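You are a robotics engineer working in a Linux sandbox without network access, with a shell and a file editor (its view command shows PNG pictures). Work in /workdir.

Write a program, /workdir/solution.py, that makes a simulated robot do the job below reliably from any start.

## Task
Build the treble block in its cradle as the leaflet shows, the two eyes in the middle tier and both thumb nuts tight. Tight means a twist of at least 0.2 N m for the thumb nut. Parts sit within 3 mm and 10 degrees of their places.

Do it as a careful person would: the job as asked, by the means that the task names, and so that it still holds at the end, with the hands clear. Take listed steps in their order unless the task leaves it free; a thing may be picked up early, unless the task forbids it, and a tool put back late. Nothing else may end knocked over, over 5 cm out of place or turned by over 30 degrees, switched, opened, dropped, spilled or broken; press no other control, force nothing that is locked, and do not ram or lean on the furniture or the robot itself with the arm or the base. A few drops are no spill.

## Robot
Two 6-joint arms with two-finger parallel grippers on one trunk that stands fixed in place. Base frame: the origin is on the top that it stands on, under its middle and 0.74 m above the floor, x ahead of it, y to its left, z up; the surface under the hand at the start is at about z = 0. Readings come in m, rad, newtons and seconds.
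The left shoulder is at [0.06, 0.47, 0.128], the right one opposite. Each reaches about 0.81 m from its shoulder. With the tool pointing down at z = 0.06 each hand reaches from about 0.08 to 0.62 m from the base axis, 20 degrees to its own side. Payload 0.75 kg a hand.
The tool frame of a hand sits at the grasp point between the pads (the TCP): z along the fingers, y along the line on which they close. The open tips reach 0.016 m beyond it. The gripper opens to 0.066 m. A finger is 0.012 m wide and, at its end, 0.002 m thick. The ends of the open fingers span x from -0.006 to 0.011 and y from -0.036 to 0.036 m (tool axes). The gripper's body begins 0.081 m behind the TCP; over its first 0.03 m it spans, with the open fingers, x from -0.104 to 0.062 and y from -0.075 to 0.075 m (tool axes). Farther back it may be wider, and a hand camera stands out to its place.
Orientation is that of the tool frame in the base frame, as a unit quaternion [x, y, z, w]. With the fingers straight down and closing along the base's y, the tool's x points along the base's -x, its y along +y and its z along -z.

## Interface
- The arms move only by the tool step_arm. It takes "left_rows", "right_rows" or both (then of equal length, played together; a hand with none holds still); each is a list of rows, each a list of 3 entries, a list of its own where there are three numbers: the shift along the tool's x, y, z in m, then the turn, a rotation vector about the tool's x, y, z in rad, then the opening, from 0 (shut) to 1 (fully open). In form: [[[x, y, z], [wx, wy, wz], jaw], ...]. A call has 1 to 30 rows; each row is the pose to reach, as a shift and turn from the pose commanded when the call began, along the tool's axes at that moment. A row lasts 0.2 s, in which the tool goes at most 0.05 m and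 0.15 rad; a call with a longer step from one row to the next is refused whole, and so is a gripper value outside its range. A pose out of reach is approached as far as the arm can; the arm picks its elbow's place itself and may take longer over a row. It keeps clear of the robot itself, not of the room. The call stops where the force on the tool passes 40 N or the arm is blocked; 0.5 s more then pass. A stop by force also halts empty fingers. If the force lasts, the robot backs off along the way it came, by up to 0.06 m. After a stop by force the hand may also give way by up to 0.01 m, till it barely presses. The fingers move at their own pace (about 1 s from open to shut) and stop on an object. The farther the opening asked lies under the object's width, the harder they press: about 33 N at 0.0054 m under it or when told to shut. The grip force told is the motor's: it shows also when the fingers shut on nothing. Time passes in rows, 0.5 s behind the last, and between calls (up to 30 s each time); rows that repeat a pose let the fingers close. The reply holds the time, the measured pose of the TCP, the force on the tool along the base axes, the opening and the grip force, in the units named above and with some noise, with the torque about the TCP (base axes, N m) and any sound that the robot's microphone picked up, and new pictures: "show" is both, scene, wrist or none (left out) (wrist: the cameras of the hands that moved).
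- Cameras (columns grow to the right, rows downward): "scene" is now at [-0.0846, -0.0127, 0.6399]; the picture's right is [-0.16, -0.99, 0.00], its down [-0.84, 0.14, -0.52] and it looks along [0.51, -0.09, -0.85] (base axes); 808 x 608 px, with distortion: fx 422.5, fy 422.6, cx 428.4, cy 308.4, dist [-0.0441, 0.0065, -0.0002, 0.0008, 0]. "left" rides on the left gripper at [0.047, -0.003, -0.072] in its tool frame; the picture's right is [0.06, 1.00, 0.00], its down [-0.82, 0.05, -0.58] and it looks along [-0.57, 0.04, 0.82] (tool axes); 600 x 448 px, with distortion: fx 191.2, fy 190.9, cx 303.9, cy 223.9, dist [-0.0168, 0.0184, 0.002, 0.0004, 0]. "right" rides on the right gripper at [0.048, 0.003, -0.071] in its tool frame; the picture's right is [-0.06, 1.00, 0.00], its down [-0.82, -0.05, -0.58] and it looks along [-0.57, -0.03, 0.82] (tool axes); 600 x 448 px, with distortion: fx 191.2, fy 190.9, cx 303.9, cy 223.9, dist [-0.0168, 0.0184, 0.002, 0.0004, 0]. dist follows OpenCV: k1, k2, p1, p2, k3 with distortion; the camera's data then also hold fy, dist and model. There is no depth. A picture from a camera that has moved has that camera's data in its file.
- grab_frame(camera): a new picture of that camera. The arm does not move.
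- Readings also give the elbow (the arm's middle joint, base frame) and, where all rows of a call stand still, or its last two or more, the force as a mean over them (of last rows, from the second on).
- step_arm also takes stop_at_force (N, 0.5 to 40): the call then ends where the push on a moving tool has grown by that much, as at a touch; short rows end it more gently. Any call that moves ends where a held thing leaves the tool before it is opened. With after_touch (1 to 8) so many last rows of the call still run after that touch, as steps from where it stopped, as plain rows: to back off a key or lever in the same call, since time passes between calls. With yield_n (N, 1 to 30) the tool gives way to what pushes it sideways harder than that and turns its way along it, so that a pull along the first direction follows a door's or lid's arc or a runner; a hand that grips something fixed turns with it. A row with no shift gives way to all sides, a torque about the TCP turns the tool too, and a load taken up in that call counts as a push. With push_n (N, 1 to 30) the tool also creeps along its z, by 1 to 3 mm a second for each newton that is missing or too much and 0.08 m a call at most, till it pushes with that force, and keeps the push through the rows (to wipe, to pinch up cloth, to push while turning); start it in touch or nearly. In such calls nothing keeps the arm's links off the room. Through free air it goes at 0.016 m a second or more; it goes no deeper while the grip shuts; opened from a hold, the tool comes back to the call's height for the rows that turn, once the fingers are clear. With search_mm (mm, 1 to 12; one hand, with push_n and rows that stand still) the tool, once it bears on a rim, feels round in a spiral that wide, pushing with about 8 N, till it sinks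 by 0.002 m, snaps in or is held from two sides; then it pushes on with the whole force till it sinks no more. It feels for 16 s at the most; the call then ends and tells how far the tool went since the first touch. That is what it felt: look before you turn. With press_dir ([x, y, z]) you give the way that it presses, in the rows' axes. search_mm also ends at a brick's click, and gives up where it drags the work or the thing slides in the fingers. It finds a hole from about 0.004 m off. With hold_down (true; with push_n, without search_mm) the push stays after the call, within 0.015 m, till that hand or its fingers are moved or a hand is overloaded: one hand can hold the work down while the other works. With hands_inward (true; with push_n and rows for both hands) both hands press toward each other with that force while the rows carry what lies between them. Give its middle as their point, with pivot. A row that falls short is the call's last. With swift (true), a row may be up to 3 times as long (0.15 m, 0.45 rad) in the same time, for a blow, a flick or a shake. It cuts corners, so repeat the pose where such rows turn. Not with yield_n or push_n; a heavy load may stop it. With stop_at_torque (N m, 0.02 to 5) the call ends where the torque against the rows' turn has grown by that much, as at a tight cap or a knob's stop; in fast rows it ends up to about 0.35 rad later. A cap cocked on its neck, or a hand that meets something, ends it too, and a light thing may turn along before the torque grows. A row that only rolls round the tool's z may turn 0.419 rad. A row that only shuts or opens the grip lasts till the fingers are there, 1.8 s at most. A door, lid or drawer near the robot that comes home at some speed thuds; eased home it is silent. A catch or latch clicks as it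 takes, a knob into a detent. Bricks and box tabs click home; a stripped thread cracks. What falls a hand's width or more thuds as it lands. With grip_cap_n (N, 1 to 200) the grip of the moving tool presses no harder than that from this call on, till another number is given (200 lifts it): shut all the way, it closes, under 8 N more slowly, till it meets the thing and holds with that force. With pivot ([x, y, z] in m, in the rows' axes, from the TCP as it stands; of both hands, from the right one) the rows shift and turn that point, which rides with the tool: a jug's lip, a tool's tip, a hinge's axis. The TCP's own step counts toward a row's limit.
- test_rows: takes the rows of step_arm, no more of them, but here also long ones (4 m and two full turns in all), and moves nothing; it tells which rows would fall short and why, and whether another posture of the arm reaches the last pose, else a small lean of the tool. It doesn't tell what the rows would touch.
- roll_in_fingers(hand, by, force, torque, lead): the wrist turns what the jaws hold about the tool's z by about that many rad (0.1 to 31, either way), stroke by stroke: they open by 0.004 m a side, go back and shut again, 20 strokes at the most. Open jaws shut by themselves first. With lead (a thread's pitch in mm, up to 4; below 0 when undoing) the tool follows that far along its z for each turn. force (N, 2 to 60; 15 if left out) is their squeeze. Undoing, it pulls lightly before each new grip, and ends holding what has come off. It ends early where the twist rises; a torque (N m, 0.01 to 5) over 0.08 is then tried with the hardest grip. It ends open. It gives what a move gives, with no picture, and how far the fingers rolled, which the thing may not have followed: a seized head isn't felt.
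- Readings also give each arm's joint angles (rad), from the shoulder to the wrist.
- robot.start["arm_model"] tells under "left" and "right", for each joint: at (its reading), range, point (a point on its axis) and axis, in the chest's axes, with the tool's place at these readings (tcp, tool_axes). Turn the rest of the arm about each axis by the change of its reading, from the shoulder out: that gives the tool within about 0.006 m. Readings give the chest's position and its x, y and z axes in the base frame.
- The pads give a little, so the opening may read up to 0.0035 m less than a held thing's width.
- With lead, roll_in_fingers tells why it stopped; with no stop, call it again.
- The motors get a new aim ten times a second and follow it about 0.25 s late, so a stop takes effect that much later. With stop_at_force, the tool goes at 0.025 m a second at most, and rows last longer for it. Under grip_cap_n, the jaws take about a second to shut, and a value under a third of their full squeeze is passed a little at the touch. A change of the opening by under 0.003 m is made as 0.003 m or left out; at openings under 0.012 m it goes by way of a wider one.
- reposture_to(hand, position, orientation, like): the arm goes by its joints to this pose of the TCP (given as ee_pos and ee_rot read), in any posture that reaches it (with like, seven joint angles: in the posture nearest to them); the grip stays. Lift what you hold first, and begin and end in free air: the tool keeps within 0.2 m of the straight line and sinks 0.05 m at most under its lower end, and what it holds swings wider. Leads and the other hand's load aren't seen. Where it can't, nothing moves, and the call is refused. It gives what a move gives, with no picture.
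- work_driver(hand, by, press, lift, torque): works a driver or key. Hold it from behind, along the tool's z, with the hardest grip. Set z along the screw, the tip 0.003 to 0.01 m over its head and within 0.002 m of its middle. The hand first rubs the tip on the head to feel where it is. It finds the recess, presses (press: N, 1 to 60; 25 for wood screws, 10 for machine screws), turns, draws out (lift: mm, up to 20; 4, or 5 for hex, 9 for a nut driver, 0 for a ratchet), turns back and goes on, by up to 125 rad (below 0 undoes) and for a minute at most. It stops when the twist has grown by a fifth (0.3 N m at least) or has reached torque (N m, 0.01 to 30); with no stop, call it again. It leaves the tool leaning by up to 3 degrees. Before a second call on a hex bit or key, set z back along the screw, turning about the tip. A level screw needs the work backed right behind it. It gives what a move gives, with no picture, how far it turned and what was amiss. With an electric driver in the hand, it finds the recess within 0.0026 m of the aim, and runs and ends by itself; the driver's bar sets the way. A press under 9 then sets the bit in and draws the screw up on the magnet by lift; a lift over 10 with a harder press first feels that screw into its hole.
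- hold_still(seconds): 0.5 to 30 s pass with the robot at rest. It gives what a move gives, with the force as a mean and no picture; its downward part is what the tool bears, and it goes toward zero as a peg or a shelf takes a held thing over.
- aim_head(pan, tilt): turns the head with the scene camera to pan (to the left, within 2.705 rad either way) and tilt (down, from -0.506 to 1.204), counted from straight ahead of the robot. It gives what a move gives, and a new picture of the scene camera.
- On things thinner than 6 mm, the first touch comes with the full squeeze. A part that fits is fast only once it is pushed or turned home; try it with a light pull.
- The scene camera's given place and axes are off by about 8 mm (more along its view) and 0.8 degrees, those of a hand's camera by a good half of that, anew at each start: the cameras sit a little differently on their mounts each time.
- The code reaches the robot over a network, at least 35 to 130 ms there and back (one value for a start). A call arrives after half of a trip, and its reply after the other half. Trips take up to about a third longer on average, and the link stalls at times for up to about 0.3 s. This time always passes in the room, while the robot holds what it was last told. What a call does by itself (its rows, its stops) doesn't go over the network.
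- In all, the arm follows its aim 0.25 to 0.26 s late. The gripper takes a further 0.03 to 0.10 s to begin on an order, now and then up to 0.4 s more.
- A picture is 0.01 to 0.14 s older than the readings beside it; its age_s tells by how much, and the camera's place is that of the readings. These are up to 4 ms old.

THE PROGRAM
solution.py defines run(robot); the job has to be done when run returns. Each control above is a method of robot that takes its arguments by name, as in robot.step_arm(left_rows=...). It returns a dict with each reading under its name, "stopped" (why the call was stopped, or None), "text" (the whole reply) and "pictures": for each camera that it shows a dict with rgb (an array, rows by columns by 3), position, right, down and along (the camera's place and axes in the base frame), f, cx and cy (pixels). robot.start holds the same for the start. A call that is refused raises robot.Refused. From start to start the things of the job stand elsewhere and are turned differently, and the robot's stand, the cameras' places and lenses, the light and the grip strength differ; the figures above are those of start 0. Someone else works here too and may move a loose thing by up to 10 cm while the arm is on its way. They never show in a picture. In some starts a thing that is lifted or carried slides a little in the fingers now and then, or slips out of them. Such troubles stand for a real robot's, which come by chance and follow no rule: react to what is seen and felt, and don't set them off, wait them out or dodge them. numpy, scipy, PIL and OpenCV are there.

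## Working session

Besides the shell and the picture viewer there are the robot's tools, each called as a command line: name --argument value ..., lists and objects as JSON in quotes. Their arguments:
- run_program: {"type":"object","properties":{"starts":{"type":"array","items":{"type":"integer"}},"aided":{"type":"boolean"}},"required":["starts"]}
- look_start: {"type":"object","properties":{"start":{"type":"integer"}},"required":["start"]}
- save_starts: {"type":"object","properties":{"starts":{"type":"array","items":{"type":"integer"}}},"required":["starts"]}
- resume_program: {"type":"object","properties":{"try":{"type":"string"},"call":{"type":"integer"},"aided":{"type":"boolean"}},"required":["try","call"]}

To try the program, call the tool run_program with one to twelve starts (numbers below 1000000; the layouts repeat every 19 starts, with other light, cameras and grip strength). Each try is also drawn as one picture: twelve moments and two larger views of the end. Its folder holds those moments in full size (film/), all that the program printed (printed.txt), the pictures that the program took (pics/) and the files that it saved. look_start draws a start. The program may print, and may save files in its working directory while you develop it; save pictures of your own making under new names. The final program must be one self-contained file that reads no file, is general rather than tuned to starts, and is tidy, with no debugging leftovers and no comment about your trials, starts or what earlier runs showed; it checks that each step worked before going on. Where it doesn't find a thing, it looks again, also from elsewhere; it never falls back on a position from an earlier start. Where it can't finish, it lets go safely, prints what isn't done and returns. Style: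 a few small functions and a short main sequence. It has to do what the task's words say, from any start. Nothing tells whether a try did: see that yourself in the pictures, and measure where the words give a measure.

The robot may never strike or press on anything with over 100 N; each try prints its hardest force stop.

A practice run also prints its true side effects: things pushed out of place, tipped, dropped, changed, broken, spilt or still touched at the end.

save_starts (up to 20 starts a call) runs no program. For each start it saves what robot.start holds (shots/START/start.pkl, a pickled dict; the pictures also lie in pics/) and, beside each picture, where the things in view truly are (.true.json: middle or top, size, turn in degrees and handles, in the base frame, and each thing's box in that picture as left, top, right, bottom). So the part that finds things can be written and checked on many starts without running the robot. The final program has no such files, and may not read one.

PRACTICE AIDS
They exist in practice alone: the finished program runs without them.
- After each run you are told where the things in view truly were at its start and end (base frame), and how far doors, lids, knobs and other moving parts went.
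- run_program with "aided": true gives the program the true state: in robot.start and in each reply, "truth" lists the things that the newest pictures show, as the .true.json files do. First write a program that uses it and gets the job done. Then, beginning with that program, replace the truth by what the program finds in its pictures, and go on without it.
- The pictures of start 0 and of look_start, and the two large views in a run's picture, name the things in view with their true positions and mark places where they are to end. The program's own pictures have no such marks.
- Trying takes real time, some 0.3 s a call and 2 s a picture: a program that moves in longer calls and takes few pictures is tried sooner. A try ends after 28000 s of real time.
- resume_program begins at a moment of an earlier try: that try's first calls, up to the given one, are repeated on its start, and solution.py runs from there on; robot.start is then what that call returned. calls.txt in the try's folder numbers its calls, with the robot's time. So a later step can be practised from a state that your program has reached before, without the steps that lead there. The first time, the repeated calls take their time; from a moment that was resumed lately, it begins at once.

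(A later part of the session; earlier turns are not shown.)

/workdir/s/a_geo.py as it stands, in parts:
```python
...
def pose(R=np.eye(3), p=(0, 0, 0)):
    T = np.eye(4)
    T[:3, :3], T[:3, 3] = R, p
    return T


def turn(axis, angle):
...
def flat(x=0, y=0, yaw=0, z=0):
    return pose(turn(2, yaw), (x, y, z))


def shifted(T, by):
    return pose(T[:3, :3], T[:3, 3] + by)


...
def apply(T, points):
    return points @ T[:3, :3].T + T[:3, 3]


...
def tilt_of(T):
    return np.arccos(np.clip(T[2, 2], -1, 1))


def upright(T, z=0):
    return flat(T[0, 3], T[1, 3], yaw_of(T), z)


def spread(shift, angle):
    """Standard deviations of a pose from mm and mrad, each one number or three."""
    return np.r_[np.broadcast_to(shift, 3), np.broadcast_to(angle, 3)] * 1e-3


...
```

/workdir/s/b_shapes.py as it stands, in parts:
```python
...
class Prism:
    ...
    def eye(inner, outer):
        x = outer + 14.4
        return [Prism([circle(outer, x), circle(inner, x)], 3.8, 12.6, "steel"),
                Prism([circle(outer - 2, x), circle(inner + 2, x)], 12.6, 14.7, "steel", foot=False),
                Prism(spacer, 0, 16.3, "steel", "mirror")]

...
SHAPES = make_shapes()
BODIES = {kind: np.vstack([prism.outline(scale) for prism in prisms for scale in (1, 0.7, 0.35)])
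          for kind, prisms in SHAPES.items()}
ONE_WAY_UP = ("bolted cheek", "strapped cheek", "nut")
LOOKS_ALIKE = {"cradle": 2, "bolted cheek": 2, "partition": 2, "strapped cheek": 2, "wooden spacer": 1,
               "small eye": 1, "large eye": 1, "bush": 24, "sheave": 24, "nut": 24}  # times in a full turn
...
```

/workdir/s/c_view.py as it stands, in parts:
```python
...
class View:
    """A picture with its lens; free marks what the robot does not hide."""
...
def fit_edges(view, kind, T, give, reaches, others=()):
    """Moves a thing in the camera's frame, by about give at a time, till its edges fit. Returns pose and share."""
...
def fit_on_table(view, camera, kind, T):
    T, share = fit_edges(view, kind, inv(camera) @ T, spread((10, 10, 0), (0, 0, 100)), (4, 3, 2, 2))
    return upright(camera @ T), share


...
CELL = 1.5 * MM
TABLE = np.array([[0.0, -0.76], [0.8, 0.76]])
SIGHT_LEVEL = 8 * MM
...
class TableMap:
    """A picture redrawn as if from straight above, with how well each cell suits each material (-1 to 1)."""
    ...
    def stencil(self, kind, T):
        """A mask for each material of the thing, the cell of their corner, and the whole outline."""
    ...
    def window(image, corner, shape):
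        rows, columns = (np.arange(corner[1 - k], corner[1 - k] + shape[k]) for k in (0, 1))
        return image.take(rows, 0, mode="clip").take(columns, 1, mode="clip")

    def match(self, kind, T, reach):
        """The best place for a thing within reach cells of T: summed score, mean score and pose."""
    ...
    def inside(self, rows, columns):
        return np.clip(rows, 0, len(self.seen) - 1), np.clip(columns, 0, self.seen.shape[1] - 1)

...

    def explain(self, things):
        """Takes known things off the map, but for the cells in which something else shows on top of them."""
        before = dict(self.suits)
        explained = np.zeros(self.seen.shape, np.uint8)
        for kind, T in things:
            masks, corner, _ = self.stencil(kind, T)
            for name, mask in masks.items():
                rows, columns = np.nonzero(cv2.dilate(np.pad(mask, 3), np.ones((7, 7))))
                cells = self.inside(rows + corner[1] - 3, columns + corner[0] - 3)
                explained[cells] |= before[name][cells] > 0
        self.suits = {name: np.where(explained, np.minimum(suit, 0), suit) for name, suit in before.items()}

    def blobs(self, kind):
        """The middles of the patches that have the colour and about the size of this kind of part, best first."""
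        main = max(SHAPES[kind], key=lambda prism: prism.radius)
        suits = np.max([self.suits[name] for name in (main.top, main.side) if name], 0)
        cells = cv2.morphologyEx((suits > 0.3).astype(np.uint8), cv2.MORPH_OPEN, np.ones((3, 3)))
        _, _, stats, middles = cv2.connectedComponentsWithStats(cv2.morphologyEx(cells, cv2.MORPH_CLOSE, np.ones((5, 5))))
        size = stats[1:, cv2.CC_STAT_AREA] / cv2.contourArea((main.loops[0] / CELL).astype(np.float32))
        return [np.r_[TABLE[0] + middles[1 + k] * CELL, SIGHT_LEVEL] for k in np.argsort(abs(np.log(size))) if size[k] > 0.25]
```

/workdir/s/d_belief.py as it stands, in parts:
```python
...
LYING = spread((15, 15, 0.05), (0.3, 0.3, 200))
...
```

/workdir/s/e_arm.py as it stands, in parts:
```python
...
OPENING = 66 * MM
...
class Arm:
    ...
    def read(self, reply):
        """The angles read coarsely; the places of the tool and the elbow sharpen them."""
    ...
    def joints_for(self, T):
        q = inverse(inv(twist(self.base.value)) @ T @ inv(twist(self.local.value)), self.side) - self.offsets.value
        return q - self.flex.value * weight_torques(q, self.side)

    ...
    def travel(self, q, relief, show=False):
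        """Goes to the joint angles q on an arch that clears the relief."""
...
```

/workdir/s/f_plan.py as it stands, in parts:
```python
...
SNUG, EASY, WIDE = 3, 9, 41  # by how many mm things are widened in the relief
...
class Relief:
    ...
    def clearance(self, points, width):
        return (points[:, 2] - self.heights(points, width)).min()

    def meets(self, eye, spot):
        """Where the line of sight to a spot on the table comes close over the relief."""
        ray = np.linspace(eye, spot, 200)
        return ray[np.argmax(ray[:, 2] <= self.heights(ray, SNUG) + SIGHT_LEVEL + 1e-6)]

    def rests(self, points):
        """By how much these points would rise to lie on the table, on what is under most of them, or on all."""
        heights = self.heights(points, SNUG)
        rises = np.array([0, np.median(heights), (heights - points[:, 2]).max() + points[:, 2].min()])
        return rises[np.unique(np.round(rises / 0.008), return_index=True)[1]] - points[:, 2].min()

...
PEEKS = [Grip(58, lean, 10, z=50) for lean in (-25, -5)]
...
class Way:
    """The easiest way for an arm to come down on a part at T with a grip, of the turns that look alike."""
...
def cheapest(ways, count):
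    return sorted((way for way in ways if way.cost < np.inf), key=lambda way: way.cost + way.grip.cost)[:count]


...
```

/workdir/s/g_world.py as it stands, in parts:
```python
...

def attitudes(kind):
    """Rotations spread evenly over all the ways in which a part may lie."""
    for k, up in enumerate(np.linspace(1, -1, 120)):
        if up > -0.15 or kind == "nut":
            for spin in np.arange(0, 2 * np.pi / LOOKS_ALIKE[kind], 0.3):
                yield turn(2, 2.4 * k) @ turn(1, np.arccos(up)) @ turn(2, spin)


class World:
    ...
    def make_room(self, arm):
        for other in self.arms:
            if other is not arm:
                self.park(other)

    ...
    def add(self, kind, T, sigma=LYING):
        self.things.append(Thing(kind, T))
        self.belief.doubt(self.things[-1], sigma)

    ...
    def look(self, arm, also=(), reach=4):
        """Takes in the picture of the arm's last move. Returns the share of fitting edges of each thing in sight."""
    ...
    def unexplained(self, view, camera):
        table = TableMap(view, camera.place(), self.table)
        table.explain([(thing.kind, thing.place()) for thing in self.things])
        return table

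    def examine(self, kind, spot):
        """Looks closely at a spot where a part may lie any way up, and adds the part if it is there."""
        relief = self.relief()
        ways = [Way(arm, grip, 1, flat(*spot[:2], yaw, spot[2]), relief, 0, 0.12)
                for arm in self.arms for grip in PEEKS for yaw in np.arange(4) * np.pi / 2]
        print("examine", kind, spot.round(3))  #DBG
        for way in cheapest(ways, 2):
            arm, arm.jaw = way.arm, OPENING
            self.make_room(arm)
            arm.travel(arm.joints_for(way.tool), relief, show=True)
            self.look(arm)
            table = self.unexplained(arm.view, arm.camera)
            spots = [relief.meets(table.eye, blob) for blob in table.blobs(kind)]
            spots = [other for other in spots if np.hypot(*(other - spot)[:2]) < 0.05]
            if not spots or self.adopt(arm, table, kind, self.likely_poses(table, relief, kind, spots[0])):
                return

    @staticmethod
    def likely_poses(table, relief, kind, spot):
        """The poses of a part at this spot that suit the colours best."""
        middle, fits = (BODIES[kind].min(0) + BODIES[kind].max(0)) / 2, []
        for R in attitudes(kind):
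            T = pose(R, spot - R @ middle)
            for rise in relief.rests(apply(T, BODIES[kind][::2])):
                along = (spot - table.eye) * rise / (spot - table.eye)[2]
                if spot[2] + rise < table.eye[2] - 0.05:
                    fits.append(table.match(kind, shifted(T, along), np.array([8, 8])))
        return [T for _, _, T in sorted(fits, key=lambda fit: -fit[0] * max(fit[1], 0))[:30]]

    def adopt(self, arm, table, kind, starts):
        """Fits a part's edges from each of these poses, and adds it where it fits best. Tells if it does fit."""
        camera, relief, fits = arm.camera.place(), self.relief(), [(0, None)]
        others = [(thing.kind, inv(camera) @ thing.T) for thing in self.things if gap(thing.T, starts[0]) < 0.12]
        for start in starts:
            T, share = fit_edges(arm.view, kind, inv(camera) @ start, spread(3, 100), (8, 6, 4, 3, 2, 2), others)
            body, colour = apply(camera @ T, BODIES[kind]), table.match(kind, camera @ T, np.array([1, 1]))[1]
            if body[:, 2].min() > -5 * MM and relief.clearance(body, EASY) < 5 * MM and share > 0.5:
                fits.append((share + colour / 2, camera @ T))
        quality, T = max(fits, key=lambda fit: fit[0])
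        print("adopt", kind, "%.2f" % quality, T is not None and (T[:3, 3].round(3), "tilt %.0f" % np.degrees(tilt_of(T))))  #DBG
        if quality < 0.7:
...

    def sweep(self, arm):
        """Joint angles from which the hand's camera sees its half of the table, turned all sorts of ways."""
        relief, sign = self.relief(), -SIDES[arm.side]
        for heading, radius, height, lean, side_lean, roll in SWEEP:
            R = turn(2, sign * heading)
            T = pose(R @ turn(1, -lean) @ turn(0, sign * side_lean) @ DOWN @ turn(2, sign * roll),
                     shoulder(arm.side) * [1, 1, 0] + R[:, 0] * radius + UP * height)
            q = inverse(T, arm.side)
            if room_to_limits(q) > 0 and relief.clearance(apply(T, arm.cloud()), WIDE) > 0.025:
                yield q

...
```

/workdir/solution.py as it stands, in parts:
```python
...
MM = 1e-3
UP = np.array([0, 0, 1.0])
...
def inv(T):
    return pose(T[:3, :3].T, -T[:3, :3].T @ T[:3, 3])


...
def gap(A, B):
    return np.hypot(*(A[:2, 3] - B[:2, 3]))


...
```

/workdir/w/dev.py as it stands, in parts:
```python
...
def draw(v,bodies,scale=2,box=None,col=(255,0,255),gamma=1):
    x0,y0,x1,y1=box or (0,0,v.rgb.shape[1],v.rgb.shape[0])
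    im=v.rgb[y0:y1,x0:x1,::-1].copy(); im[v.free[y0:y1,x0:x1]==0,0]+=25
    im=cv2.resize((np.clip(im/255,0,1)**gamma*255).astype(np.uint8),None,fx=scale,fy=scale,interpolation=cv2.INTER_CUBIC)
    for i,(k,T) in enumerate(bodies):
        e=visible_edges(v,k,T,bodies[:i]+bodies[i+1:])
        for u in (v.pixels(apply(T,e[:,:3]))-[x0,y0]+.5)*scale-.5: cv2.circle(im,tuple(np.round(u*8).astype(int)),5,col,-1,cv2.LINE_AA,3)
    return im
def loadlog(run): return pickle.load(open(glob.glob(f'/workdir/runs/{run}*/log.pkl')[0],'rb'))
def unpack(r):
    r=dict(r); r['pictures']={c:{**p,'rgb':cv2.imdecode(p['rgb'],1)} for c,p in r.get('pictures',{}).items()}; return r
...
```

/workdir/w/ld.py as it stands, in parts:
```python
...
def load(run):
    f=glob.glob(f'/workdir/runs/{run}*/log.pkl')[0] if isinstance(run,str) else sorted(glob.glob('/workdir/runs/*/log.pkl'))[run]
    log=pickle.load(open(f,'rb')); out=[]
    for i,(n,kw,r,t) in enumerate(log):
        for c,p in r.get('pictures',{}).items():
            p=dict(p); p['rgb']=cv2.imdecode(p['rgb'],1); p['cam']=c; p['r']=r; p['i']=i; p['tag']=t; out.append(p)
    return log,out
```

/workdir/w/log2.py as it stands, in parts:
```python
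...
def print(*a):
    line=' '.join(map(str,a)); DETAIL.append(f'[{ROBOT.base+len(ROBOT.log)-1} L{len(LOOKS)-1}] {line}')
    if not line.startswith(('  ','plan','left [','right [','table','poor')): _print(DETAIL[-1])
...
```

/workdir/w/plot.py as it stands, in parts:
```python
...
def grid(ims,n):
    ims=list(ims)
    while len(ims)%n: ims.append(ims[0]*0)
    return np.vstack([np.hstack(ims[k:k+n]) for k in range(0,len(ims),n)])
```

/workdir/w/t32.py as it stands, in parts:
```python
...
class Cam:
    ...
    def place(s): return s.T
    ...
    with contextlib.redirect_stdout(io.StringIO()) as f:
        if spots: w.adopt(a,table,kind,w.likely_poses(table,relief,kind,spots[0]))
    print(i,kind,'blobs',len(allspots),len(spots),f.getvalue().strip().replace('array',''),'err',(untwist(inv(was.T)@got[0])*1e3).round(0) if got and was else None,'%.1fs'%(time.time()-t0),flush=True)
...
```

View /workdir/w/a.png

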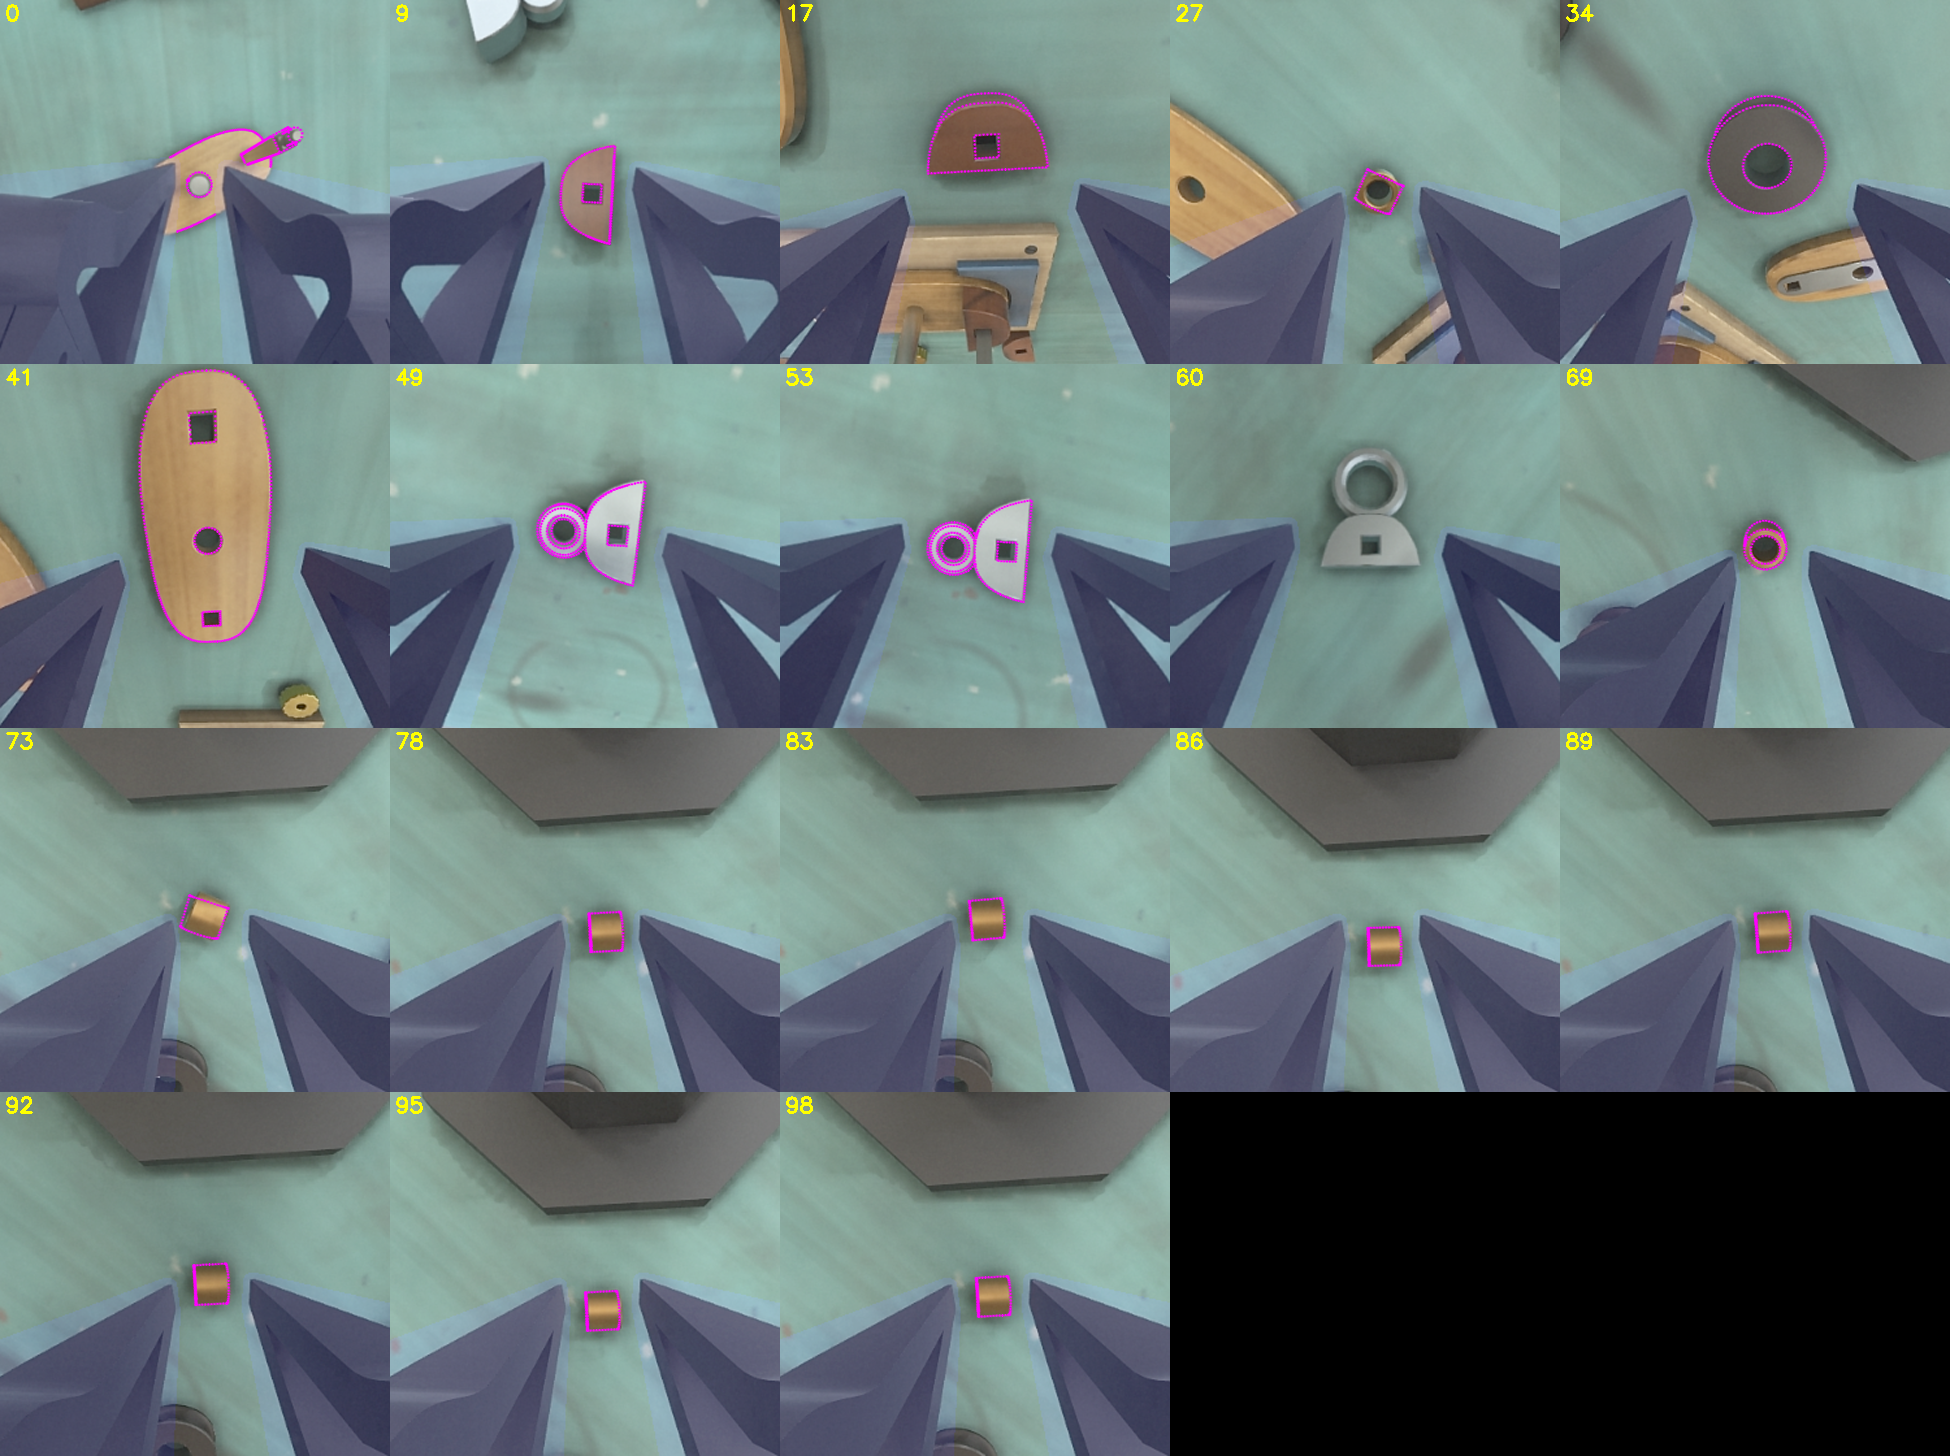

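```bash
cd /workdir && cat > w/ed.py <<'E'
def sub(f,a,b,n=1):
    s=open(f).read(); assert s.count(a)>=1,(f,a); assert n==0 or s.count(a)==n,(f,a,s.count(a)); open(f,'w').write(s.replace(a,b))
def cut(f,a,b,new):
    s=open(f).read(); i=s.index(a); j=s.index(b,i) if b else len(s); open(f,'w').write(s[:i]+new+s[j:])
E
python3 - <<'E'
import sys; sys.path.insert(0,'w')
from ed import *
f='s/g_world.py'
cut(f,'    def examine(self','    def sweep(','''    def examine(self, kind, spot):
        """Looks closely at a spot where a part may lie any way up, and adds the part if it is there."""
        relief, fits = self.relief(), [(0, None)]
        ways = [Way(arm, grip, 1, flat(*spot[:2], yaw, spot[2]), relief, 0, 0.12)
                for arm in self.arms for grip in PEEKS for yaw in np.arange(4) * np.pi / 2]
        print("examine", kind, spot.round(3))  #DBG
        for way in cheapest(ways, 3):
            way.arm.jaw = OPENING
            self.make_room(way.arm)
            way.arm.travel(way.arm.joints_for(way.tool), relief, show=True)
            self.look(way.arm)
            table = self.unexplained(way.arm.view, way.arm.camera)
            spots = [relief.meets(table.eye, blob) for blob in table.blobs(kind)]
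            spots = [other for other in spots if np.hypot(*(other - spot)[:2]) < 0.05]
            if spots:
                fits.append(self.best_pose(way.arm, table, kind, likely_poses(table, relief, kind, spots[0])))
            if not spots or fits[-1][0] > 1.2:
                break
        self.adopt(kind, *max(fits, key=lambda fit: fit[0]))

    def best_pose(self, arm, table, kind, starts):
        """Fits a part's edges from each of these poses. Returns the best fit's quality and pose."""
        camera, relief, fits = arm.camera.place(), self.relief(), [(0, None)]
        others = [(thing.kind, inv(camera) @ thing.T) for thing in self.things if gap(thing.T, starts[0]) < 0.12]
        for start in starts:
            T, share = fit_edges(arm.view, kind, inv(camera) @ start, spread(3, 100), (8, 6, 4, 3, 2, 2), others)
            T = camera @ T
            if T[2, 2] < 0 and kind not in ONE_WAY_UP:
                T = T @ pose(turn(0, np.pi), UP * BODIES[kind][:, 2].max())
            body, level = apply(T, BODIES[kind]), tilt_of(T) < 0.2 and T[2, 3] < 6 * MM
            if share > 0.5 and body[:, 2].min() > -6 * MM and relief.clearance(body, EASY) < 5 * MM:
                fits.append((share + table.match(kind, T, np.array([1, 1]))[1] / 2, T))
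            if share > 0.5 and level:
                T, share = fit_on_table(arm.view, camera, kind, upright(T))
                fits.append((share + table.match(kind, T, np.array([1, 1]))[1] / 2 + 0.08, T))
        quality, T = max(fits, key=lambda fit: fit[0])  #DBG
        print("fit", kind, "%.2f" % quality, T is not None and (T[:3, 3].round(3), "tilt %.0f" % np.degrees(tilt_of(T))))  #DBG
        return max(fits, key=lambda fit: fit[0])

    def adopt(self, kind, quality, T):
        if quality > 0.75:
            self.add(kind, T, LYING if T[2, 3] == 0 else spread(2, 60))

''')
sub(f,'''def attitudes(kind):
    """Rotations spread evenly over all the ways in which a part may lie."""
    for k, up in enumerate(np.linspace(1, -1, 120)):
        if up > -0.15 or kind == "nut":
            for spin in np.arange(0, 2 * np.pi / LOOKS_ALIKE[kind], 0.3):
                yield turn(2, 2.4 * k) @ turn(1, np.arccos(up)) @ turn(2, spin)
''','''def likely_poses(table, relief, kind, spot):
    """Of all the ways in which a part may lie at this spot, those that suit the colours best."""
    body, sight, fits = BODIES[kind], (spot - table.eye) / (spot - table.eye)[2], []
    reach = np.full(2, int(np.ptp(body) / 4 / CELL) + 4)
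    for k, up in enumerate(np.linspace(1, -1, 120)[:120 if kind == "nut" else 70]):
        for spin in np.arange(0, 2 * np.pi / LOOKS_ALIKE[kind], 0.3):
            R = turn(2, 2.4 * k) @ turn(1, np.arccos(up)) @ turn(2, spin)
            T = pose(R, spot - R @ (body.min(0) + body.max(0)) / 2)
            fits += [table.match(kind, shifted(T, sight * rise), reach) for rise in relief.rests(apply(T, body[::2]))
                     if spot[2] + rise < table.eye[2] - 0.05]
    return [T for _, _, T in sorted(fits, key=lambda fit: -fit[0] * max(fit[1], 0))[:150 if len(fits) < 400 else 40]]
''')
sub('w/t32.py','if spots: w.adopt(a,table,kind,w.likely_poses(table,relief,kind,spots[0]))','if spots: w.adopt(kind,*w.best_pose(a,table,kind,likely_poses(table,relief,kind,spots[0])))')
E
python3 w/t32.py 028_start35; python3 w/t32.py 028_start40 | cut -c1-150
```

```text
0 bolted cheek blobs 1 1 fit bolted cheek 1.20 (([0.43 , 0.164, 0.   ]), 'tilt 0') err [-0. -0. -0.  0. -0. -3.] 3.4s
9 wooden spacer blobs 1 1 fit wooden spacer 1.37 (([0.228, 0.264, 0.   ]), 'tilt 0') err [ 0. -0. -0. -0. -0. -8.] 1.5s
17 wooden spacer blobs 1 1 fit wooden spacer 1.50 (([ 0.281, -0.021,  0.   ]), 'tilt 0') err [-0. -0. -0.  0. -0. -4.] 1.4s
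27 bush blobs 3 1 fit bush 1.26 (([ 0.362, -0.232,  0.   ]), 'tilt 0') err [  0.   0.   0.   0.   0. 920.] 0.6s
34 sheave blobs 1 1 fit sheave 1.49 (([ 0.232, -0.21 ,  0.   ]), 'tilt 0') err [   0.   -0.   -0.    0.    0. 1845.] 0.8s
41 partition blobs 1 1 fit partition 1.51 (([ 0.424, -0.302,  0.   ]), 'tilt 0') err [ 0.  0. -0.  0. -0. -3.] 1.8s
49 small eye blobs 3 1 fit small eye 1.44 (([0.119, 0.212, 0.   ]), 'tilt 0') err [-0.  0.  0.  0. -0. -3.] 2.6s
53 small eye blobs 2 1 fit small eye 1.44 (([0.115, 0.187, 0.   ]), 'tilt 0') err [-0. -0.  0. -0. -0. -0.] 2.6s
60 large eye blobs 6 2 fit large eye 0.00 False err None 2.7s
69 bush blobs 1 1 fit bush 1.28 (([ 0.171, -0.352, -0.003]), 'tilt 2') err [  0.   0.  -3. -33.   4.   1.] 0.6s
73 bush blobs 1 1 fit bush 1.15 (([ 0.179, -0.374,  0.004]), 'tilt 89') err [    5.    -8.     4. -1394.  1045.  1432.] 0.6s
78 bush blobs 1 1 fit bush 1.31 (([ 0.171, -0.361,  0.008]), 'tilt 88') err [  -7.    7.    8.  655. 1430. -580.] 0.6s
83 bush blobs 1 1 fit bush 1.37 (([ 0.174, -0.364,  0.008]), 'tilt 87') err [  -5.    4.    8.  568. 1437. -628.] 0.6s
86 bush blobs 1 1 fit bush 1.34 (([ 0.173, -0.363,  0.008]), 'tilt 88') err [  -8.    5.    8.  581. 1466. -686.] 0.6s
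89 bush blobs 1 1 fit bush 1.28 (([ 0.173, -0.364,  0.01 ]), 'tilt 87') err [  -7.    4.   10.  578. 1447. -626.] 0.6s
92 bush blobs 1 1 fit bush 1.35 (([ 0.173, -0.363,  0.008]), 'tilt 88') err [  -5.    4.    8.  569. 1469. -676.] 0.6s
95 bush blobs 1 1 fit bush 1.31 (([ 0.173, -0.364,  0.008]), 'tilt 87') err [  -8.    4.    8.  596. 1441. -626.] 0.6s
98 bush blobs 1 1 fit bush 1.35 (([ 0.173, -0.363,  0.009]), 'tilt 88') err [  -7.    7.    9.  555. 1473. -683.] 0.6s
0 bolted cheek blobs 1 1 fit bolted cheek 1.32 (([0.529, 0.335, 0.   ]), 'tilt 0') err [ 0. -0. -0.  0. -0.  1.] 3.5s
7 wooden spacer blobs 1 1 fit wooden spacer 1.47 (([0.417, 0.39 , 0.   ]), 'tilt 0') err [ 0.  0. -0. -0. -0.  2.] 1.4s
18 wooden spacer blobs 1 1 fit wooden spacer 1.42 (([ 0.251,  0.4  , -0.004]), 'tilt 8') err [ -2.  -1.  -4. -40. 130. -15.] 1.4s
26 bush blobs 1 1 fit bush 1.41 (([ 0.183, -0.269,  0.   ]), 'tilt 0') err [ -0.   0.   0.   0.   0. 917.] 0.5s
52 sheave blobs 1 1 fit sheave 1.47 (([ 0.199, -0.03 ,  0.   ]), 'tilt 0') err [    0.    -0.    -0.    -0.     0. -1484.] 0.7s
63 partition blobs 1 1 fit partition 1.42 (([ 0.319, -0.174,  0.   ]), 'tilt 0') err [ 0. -0.  0. -0.  0.  0.] 1.8s
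72 small eye blobs 2 1 fit small eye 0.00 False err None 2.4s
81 large eye blobs 2 1 fit large eye 1.29 (([0.28 , 0.284, 0.   ]), 'tilt 0') err [-0.  0.  0. -0. -0. 17.] 3.1s
91 bush blobs 1 1 fit bush 1.44 (([ 0.266, -0.093,  0.   ]), 'tilt 0') err [  0.  -0.  -0.   0.   0. 925.] 0.5s
99 sheave blobs 1 1 fit sheave 1.49 (([ 0.322, -0.34 ,  0.   ]), 'tilt 0') err [   0.   -0.   -0.    0.   -0. 2407.] 0.8s
107 partition blobs 1 1 fit partition 1.50 (([ 0.584, -0.284,  0.   ]), 'tilt 0') err [  -0.   -0.   -0.   -0.   -0. 3140.] 1.8s
140 partition blobs 1 1 fit partition 1.50 (([ 0.587, -0.285,  0.   ]), 'tilt 0') err [-0. -0.  0.  0. -0. -0.] 1.8s
147 wooden spacer blobs 2 1 fit wooden spacer 1.55 (([0.447, 0.475, 0.   ]), 'tilt 0') err [-0.  0. -0.  0. -0.  6.] 1.4s
161 wooden spacer blobs 1 1 fit wooden spacer 1.41 (([0.327, 0.163, 0.   ]), 'tilt 0') err [  0.  -1.  -0.   0.   0. -16.] 1.5s
170 bush blobs 0 0  err None 0.1s
176 sheave blobs 1 1 fit sheave 1.44 (([ 0.513, -0.071,  0.   ]), 'tilt 0') err [  -0.    0.    0.   -0.    0. -583.] 0.8s
```

```bash
cd /workdir && cat > w/t33.py <<'E'
from dev import *
ims=[]
for job in sys.argv[1:]:
    run,i,kind=job.split(':'); log=loadlog(run); L=pickle.load(open(glob.glob(f'runs/{run}*/looks.pkl')[0],'rb'))
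    n,side,cam,th,free,tool=L[int(i)]; v=View(unpack(log[n][2])['pictures'][side]); v.free=cv2.imdecode(free,0)
    things=[(k,T) for k,T,s,h,b in th if not(k==kind and gap(T,tool)<.05)]
    t=TableMap(v,cam); t.explain(things); c=((tool[:2,3]-TABLE[0])/CELL).astype(int)
    main=max(SHAPES[kind],key=lambda p:p.radius)
    im=draw(v,[],1.3,(150,50,450,350),gamma=.7); ims.append(im)
    for m in (t.suits[main.top],t.suits[main.side],t.suits['table']):
        ims.append(cv2.cvtColor(cv2.resize((t.window(m,c-65,(130,130))*127+128).astype(np.uint8),(390,390),interpolation=0),cv2.COLOR_GRAY2BGR))
cv2.imwrite('w/a.png',grid(ims,4))
E
python3 w/t33.py "028_start35:60:large eye" "028_start40:72:small eye" "028_start40:170:bush"
```

```text
(no output)
```

View /workdir/w/a.png

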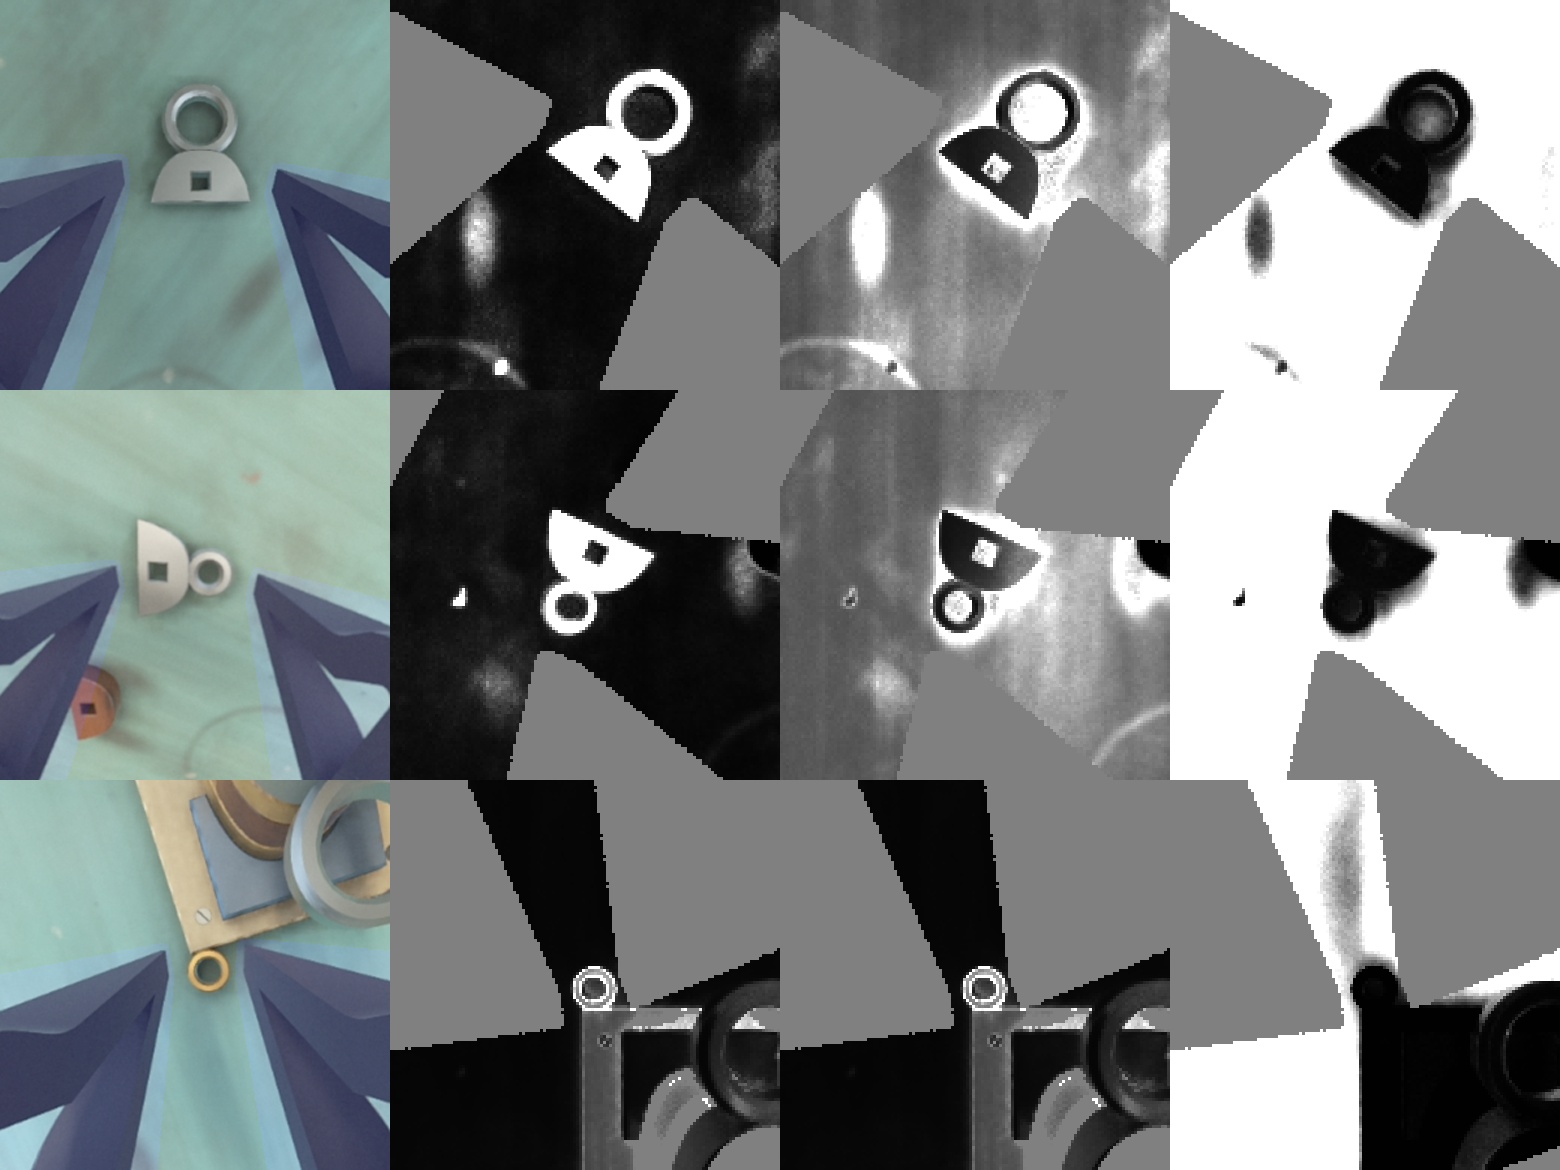

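```bash
cd /workdir && python3 - <<'E'
import sys; sys.path.insert(0,'w')
from ed import *
f='s/c_view.py'
cut(f,'    def explain(self',None,'''    def explain(self, things):
        """Takes known things off the map, but for the cells in which something else shows on top of them."""
        explained = np.zeros(self.seen.shape, bool)
        for kind, T in things:
            masks, corner, _ = self.stencil(kind, T)
            for name, mask in masks.items():
                rows, columns = np.nonzero(cv2.dilate(np.pad(mask, 2), np.ones((5, 5))))
                cells = self.inside(rows + corner[1] - 2, columns + corner[0] - 2)
                explained[cells] |= self.suits[name][cells] > 0
        self.suits["brass"] = np.maximum(self.suits["brass"], 0.6 * self.suits["oak"])  # so it looks in bright light
        self.suits["mirror"] = np.minimum(self.suits["mirror"], 0)  # shadows look the same
        for suit in self.suits.values():
            suit[explained] = np.minimum(suit[explained], 0)

    def blobs(self, kind):
        """The middles of the patches that have the colour of this kind of part, the nearest to its size first."""
        main = max(SHAPES[kind], key=lambda prism: prism.radius)
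        share = cv2.blur((self.suits[main.top] > 0.3).astype(np.float32), (5, 5))
        _, _, stats, middles = cv2.connectedComponentsWithStats((share > 0.35).astype(np.uint8))
        size = stats[1:, cv2.CC_STAT_AREA] / cv2.contourArea((main.loops[0] / CELL).astype(np.float32))
        return [np.r_[TABLE[0] + middles[1 + k] * CELL, SIGHT_LEVEL] for k in np.argsort(abs(np.log(size)))
                if size[k] > 0.3]
''')
f='s/g_world.py'
cut(f,'''            body, level = apply(T''','''        quality, T = max(fits, key=lambda fit: fit[0])  #DBG''','''            level = tilt_of(T) < 0.2 and T[2, 3] < 4 * MM
            if level:
                T, share = fit_on_table(arm.view, camera, kind, upright(T))
            body = apply(T, BODIES[kind])
            if share > 0.5 and body[:, 2].min() > -6 * MM and relief.clearance(body, EASY) < 5 * MM:
                fits.append((share + table.match(kind, T, np.array([1, 1]))[1] / 2 + 0.08 * level, T))
''')
E
python3 w/t32.py 028_start35 | cut -c1-150 | head -12; python3 w/t32.py 028_start40 | cut -c1-150;  python3 w/t32.py 024 | cut -c1-150; python3 w/t32.py 023 | cut -c1-150
```

```text
0 bolted cheek blobs 1 1 fit bolted cheek 1.20 (([0.43 , 0.164, 0.   ]), 'tilt 0') err [-0. -0. -0.  0. -0. -3.] 3.2s
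9 wooden spacer blobs 1 1 fit wooden spacer 1.35 (([0.228, 0.264, 0.   ]), 'tilt 0') err [  0.  -0.  -0.  -0.  -0. -11.] 1.3s
17 wooden spacer blobs 1 1 fit wooden spacer 1.50 (([ 0.281, -0.021,  0.   ]), 'tilt 0') err [-0. -0. -0.  0. -0. -4.] 1.4s
27 bush blobs 3 1 fit bush 1.32 (([ 0.363, -0.228, -0.002]), 'tilt 14') err [   1.    4.   -2.  235.   85. -608.] 0.6s
34 sheave blobs 1 1 fit sheave 1.49 (([ 0.232, -0.21 ,  0.   ]), 'tilt 0') err [   0.   -0.   -0.    0.    0. 1846.] 0.7s
41 partition blobs 1 1 fit partition 1.51 (([ 0.424, -0.302,  0.   ]), 'tilt 0') err [ 0.  0. -0.  0. -0. -3.] 1.7s
49 small eye blobs 1 1 fit small eye 1.44 (([0.119, 0.212, 0.   ]), 'tilt 0') err [-0.  0.  0.  0. -0. -4.] 2.5s
53 small eye blobs 1 1 fit small eye 1.43 (([0.115, 0.187, 0.   ]), 'tilt 0') err [-0.  0.  0. -0. -0. -0.] 2.6s
60 large eye blobs 1 1 fit large eye 1.26 (([0.545, 0.37 , 0.   ]), 'tilt 0') err [ 0.  0.  0. -0. -0. 50.] 2.8s
69 bush blobs 1 1 fit bush 1.28 (([ 0.171, -0.352,  0.   ]), 'tilt 0') err [   0.    0.    0.    0.    0. 2397.] 0.6s
73 bush blobs 1 1 fit bush 1.29 (([ 0.179, -0.374,  0.004]), 'tilt 88') err [    5.    -8.     4. -1393.  1045.  1431.] 0.6s
78 bush blobs 1 1 fit bush 1.37 (([ 0.171, -0.361,  0.008]), 'tilt 88') err [  -7.    7.    8.  656. 1429. -583.] 0.6s
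0 bolted cheek blobs 1 1 fit bolted cheek 1.32 (([0.529, 0.335, 0.   ]), 'tilt 0') err [    0.    -0.    -0.     0.     0. -3140.] 3.5s
7 wooden spacer blobs 1 1 fit wooden spacer 1.47 (([0.417, 0.39 , 0.   ]), 'tilt 0') err [ 0.  0. -0. -0. -0.  2.] 1.3s
18 wooden spacer blobs 1 1 fit wooden spacer 1.32 (([0.249, 0.402, 0.   ]), 'tilt 0') err [  0.   0.  -0.   0.  -0. -23.] 1.4s
26 bush blobs 1 1 fit bush 1.41 (([ 0.183, -0.269,  0.   ]), 'tilt 0') err [ -0.   0.   0.   0.   0. 914.] 0.5s
52 sheave blobs 1 1 fit sheave 1.47 (([ 0.199, -0.03 ,  0.   ]), 'tilt 0') err [    0.    -0.    -0.    -0.     0. -1484.] 0.7s
63 partition blobs 1 1 fit partition 1.42 (([ 0.319, -0.174,  0.   ]), 'tilt 0') err [ 0. -0.  0. -0.  0.  0.] 1.8s
72 small eye blobs 1 1 fit small eye 1.32 (([0.343, 0.479, 0.   ]), 'tilt 0') err [-0. -0.  0. -0. -0.  6.] 2.5s
81 large eye blobs 1 1 fit large eye 1.16 (([0.28 , 0.284, 0.   ]), 'tilt 0') err [-0.  0.  0. -0. -0. 15.] 3.0s
91 bush blobs 2 1 fit bush 1.44 (([ 0.266, -0.093,  0.   ]), 'tilt 0') err [  0.  -0.  -0.   0.   0. 926.] 0.5s
99 sheave blobs 1 1 fit sheave 1.49 (([ 0.322, -0.34 ,  0.   ]), 'tilt 0') err [  0.  -0.  -0.   0.   0. 349.] 0.7s
107 partition blobs 1 1 fit partition 1.50 (([ 0.584, -0.284,  0.   ]), 'tilt 0') err [-0. -0. -0.  0. -0. -1.] 1.6s
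140 partition blobs 1 1 fit partition 1.51 (([ 0.587, -0.285,  0.   ]), 'tilt 0') err [-0. -0.  0.  0. -0. -0.] 1.6s
147 wooden spacer blobs 2 1 fit wooden spacer 1.54 (([0.447, 0.475, 0.   ]), 'tilt 0') err [-0.  0. -0.  0. -0.  7.] 1.3s
161 wooden spacer blobs 1 1 fit wooden spacer 1.39 (([0.327, 0.163, 0.   ]), 'tilt 0') err [-0. -1. -0.  0.  0. -2.] 1.4s
170 bush blobs 2 2 fit bush 1.34 (([ 0.343, -0.071,  0.   ]), 'tilt 0') err [    0.     0.     0.    -0.    -0. -2975.] 2.1s
176 sheave blobs 1 1 fit sheave 1.45 (([ 0.513, -0.071,  0.   ]), 'tilt 0') err [  -0.    0.    0.    0.    0. 2404.] 0.6s
0 nut blobs 3 1 fit nut 1.38 (([ 0.39 , -0.132,  0.014]), 'tilt 155') err [   -1.    -1.    14. -1870.  1962.   142.] 0.9s
8 nut blobs 2 1 fit nut 1.32 (([ 0.164, -0.006, -0.004]), 'tilt 21') err [   0.   -6.   -4. -274.  327. 1934.] 0.8s
0 sheave blobs 1 1 fit sheave 1.52 (([ 0.425, -0.204,  0.   ]), 'tilt 0') err [   -0.     0.    -0.    -0.     0. -1495.] 0.7s
7 partition blobs 1 1 fit partition 1.35 (([ 0.149, -0.051,  0.   ]), 'tilt 0') err [    0.     0.    -0.     0.     0. -3139.] 1.7s
20 small eye blobs 2 2 fit small eye 0.00 False err None 2.2s
31 large eye blobs 1 1 fit large eye 1.25 (([0.258, 0.289, 0.   ]), 'tilt 0') err [-0.  0.  0. -0. -0. 14.] 2.6s
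39 bush blobs 3 3 fit bush 1.29 (([ 0.386,  0.043, -0.002]), 'tilt 16') err [   4.   -3.   -2. -342.  124. 2381.] 1.1s
45 sheave blobs 1 1 fit sheave 1.48 (([ 0.27 , -0.098,  0.   ]), 'tilt 0') err [    0.     0.    -0.    -0.     0. -1491.] 0.9s
57 partition blobs 1 1 fit partition 1.46 (([ 0.48 , -0.306,  0.   ]), 'tilt 0') err [ 0.  0. -0.  0.  0. -1.] 1.5s
67 wooden spacer blobs 2 1 fit wooden spacer 1.43 (([0.383, 0.132, 0.   ]), 'tilt 0') err [-0. -0. -0.  0. -0. -1.] 1.2s
76 wooden spacer blobs 1 1 fit wooden spacer 1.49 (([0.459, 0.127, 0.   ]), 'tilt 0') err [-0. -0. -0.  0.  0. -6.] 1.2s
100 bush blobs 1 1 fit bush 1.04 (([ 0.125, -0.322,  0.005]), 'tilt 79') err [    2.     7.     5.  1218.   962. -1484.] 0.5s
108 sheave blobs 1 1 fit sheave 1.44 (([ 0.448, -0.056,  0.   ]), 'tilt 0') err [ -0.  -0.  -0.   0.   0. 917.] 0.6s
116 strapped cheek blobs 0 0  err None 0.1s
124 nut blobs 3 1 fit nut 1.36 (([ 0.39 , -0.131,  0.013]), 'tilt 155') err [  -1.   -1.   14. -940. 2573.  308.] 0.8s
132 nut blobs 1 1 fit nut 1.37 (([ 0.246, -0.363, -0.002]), 'tilt 14') err [    3.     3.    -2.   275.    20. -1501.] 0.8s
```

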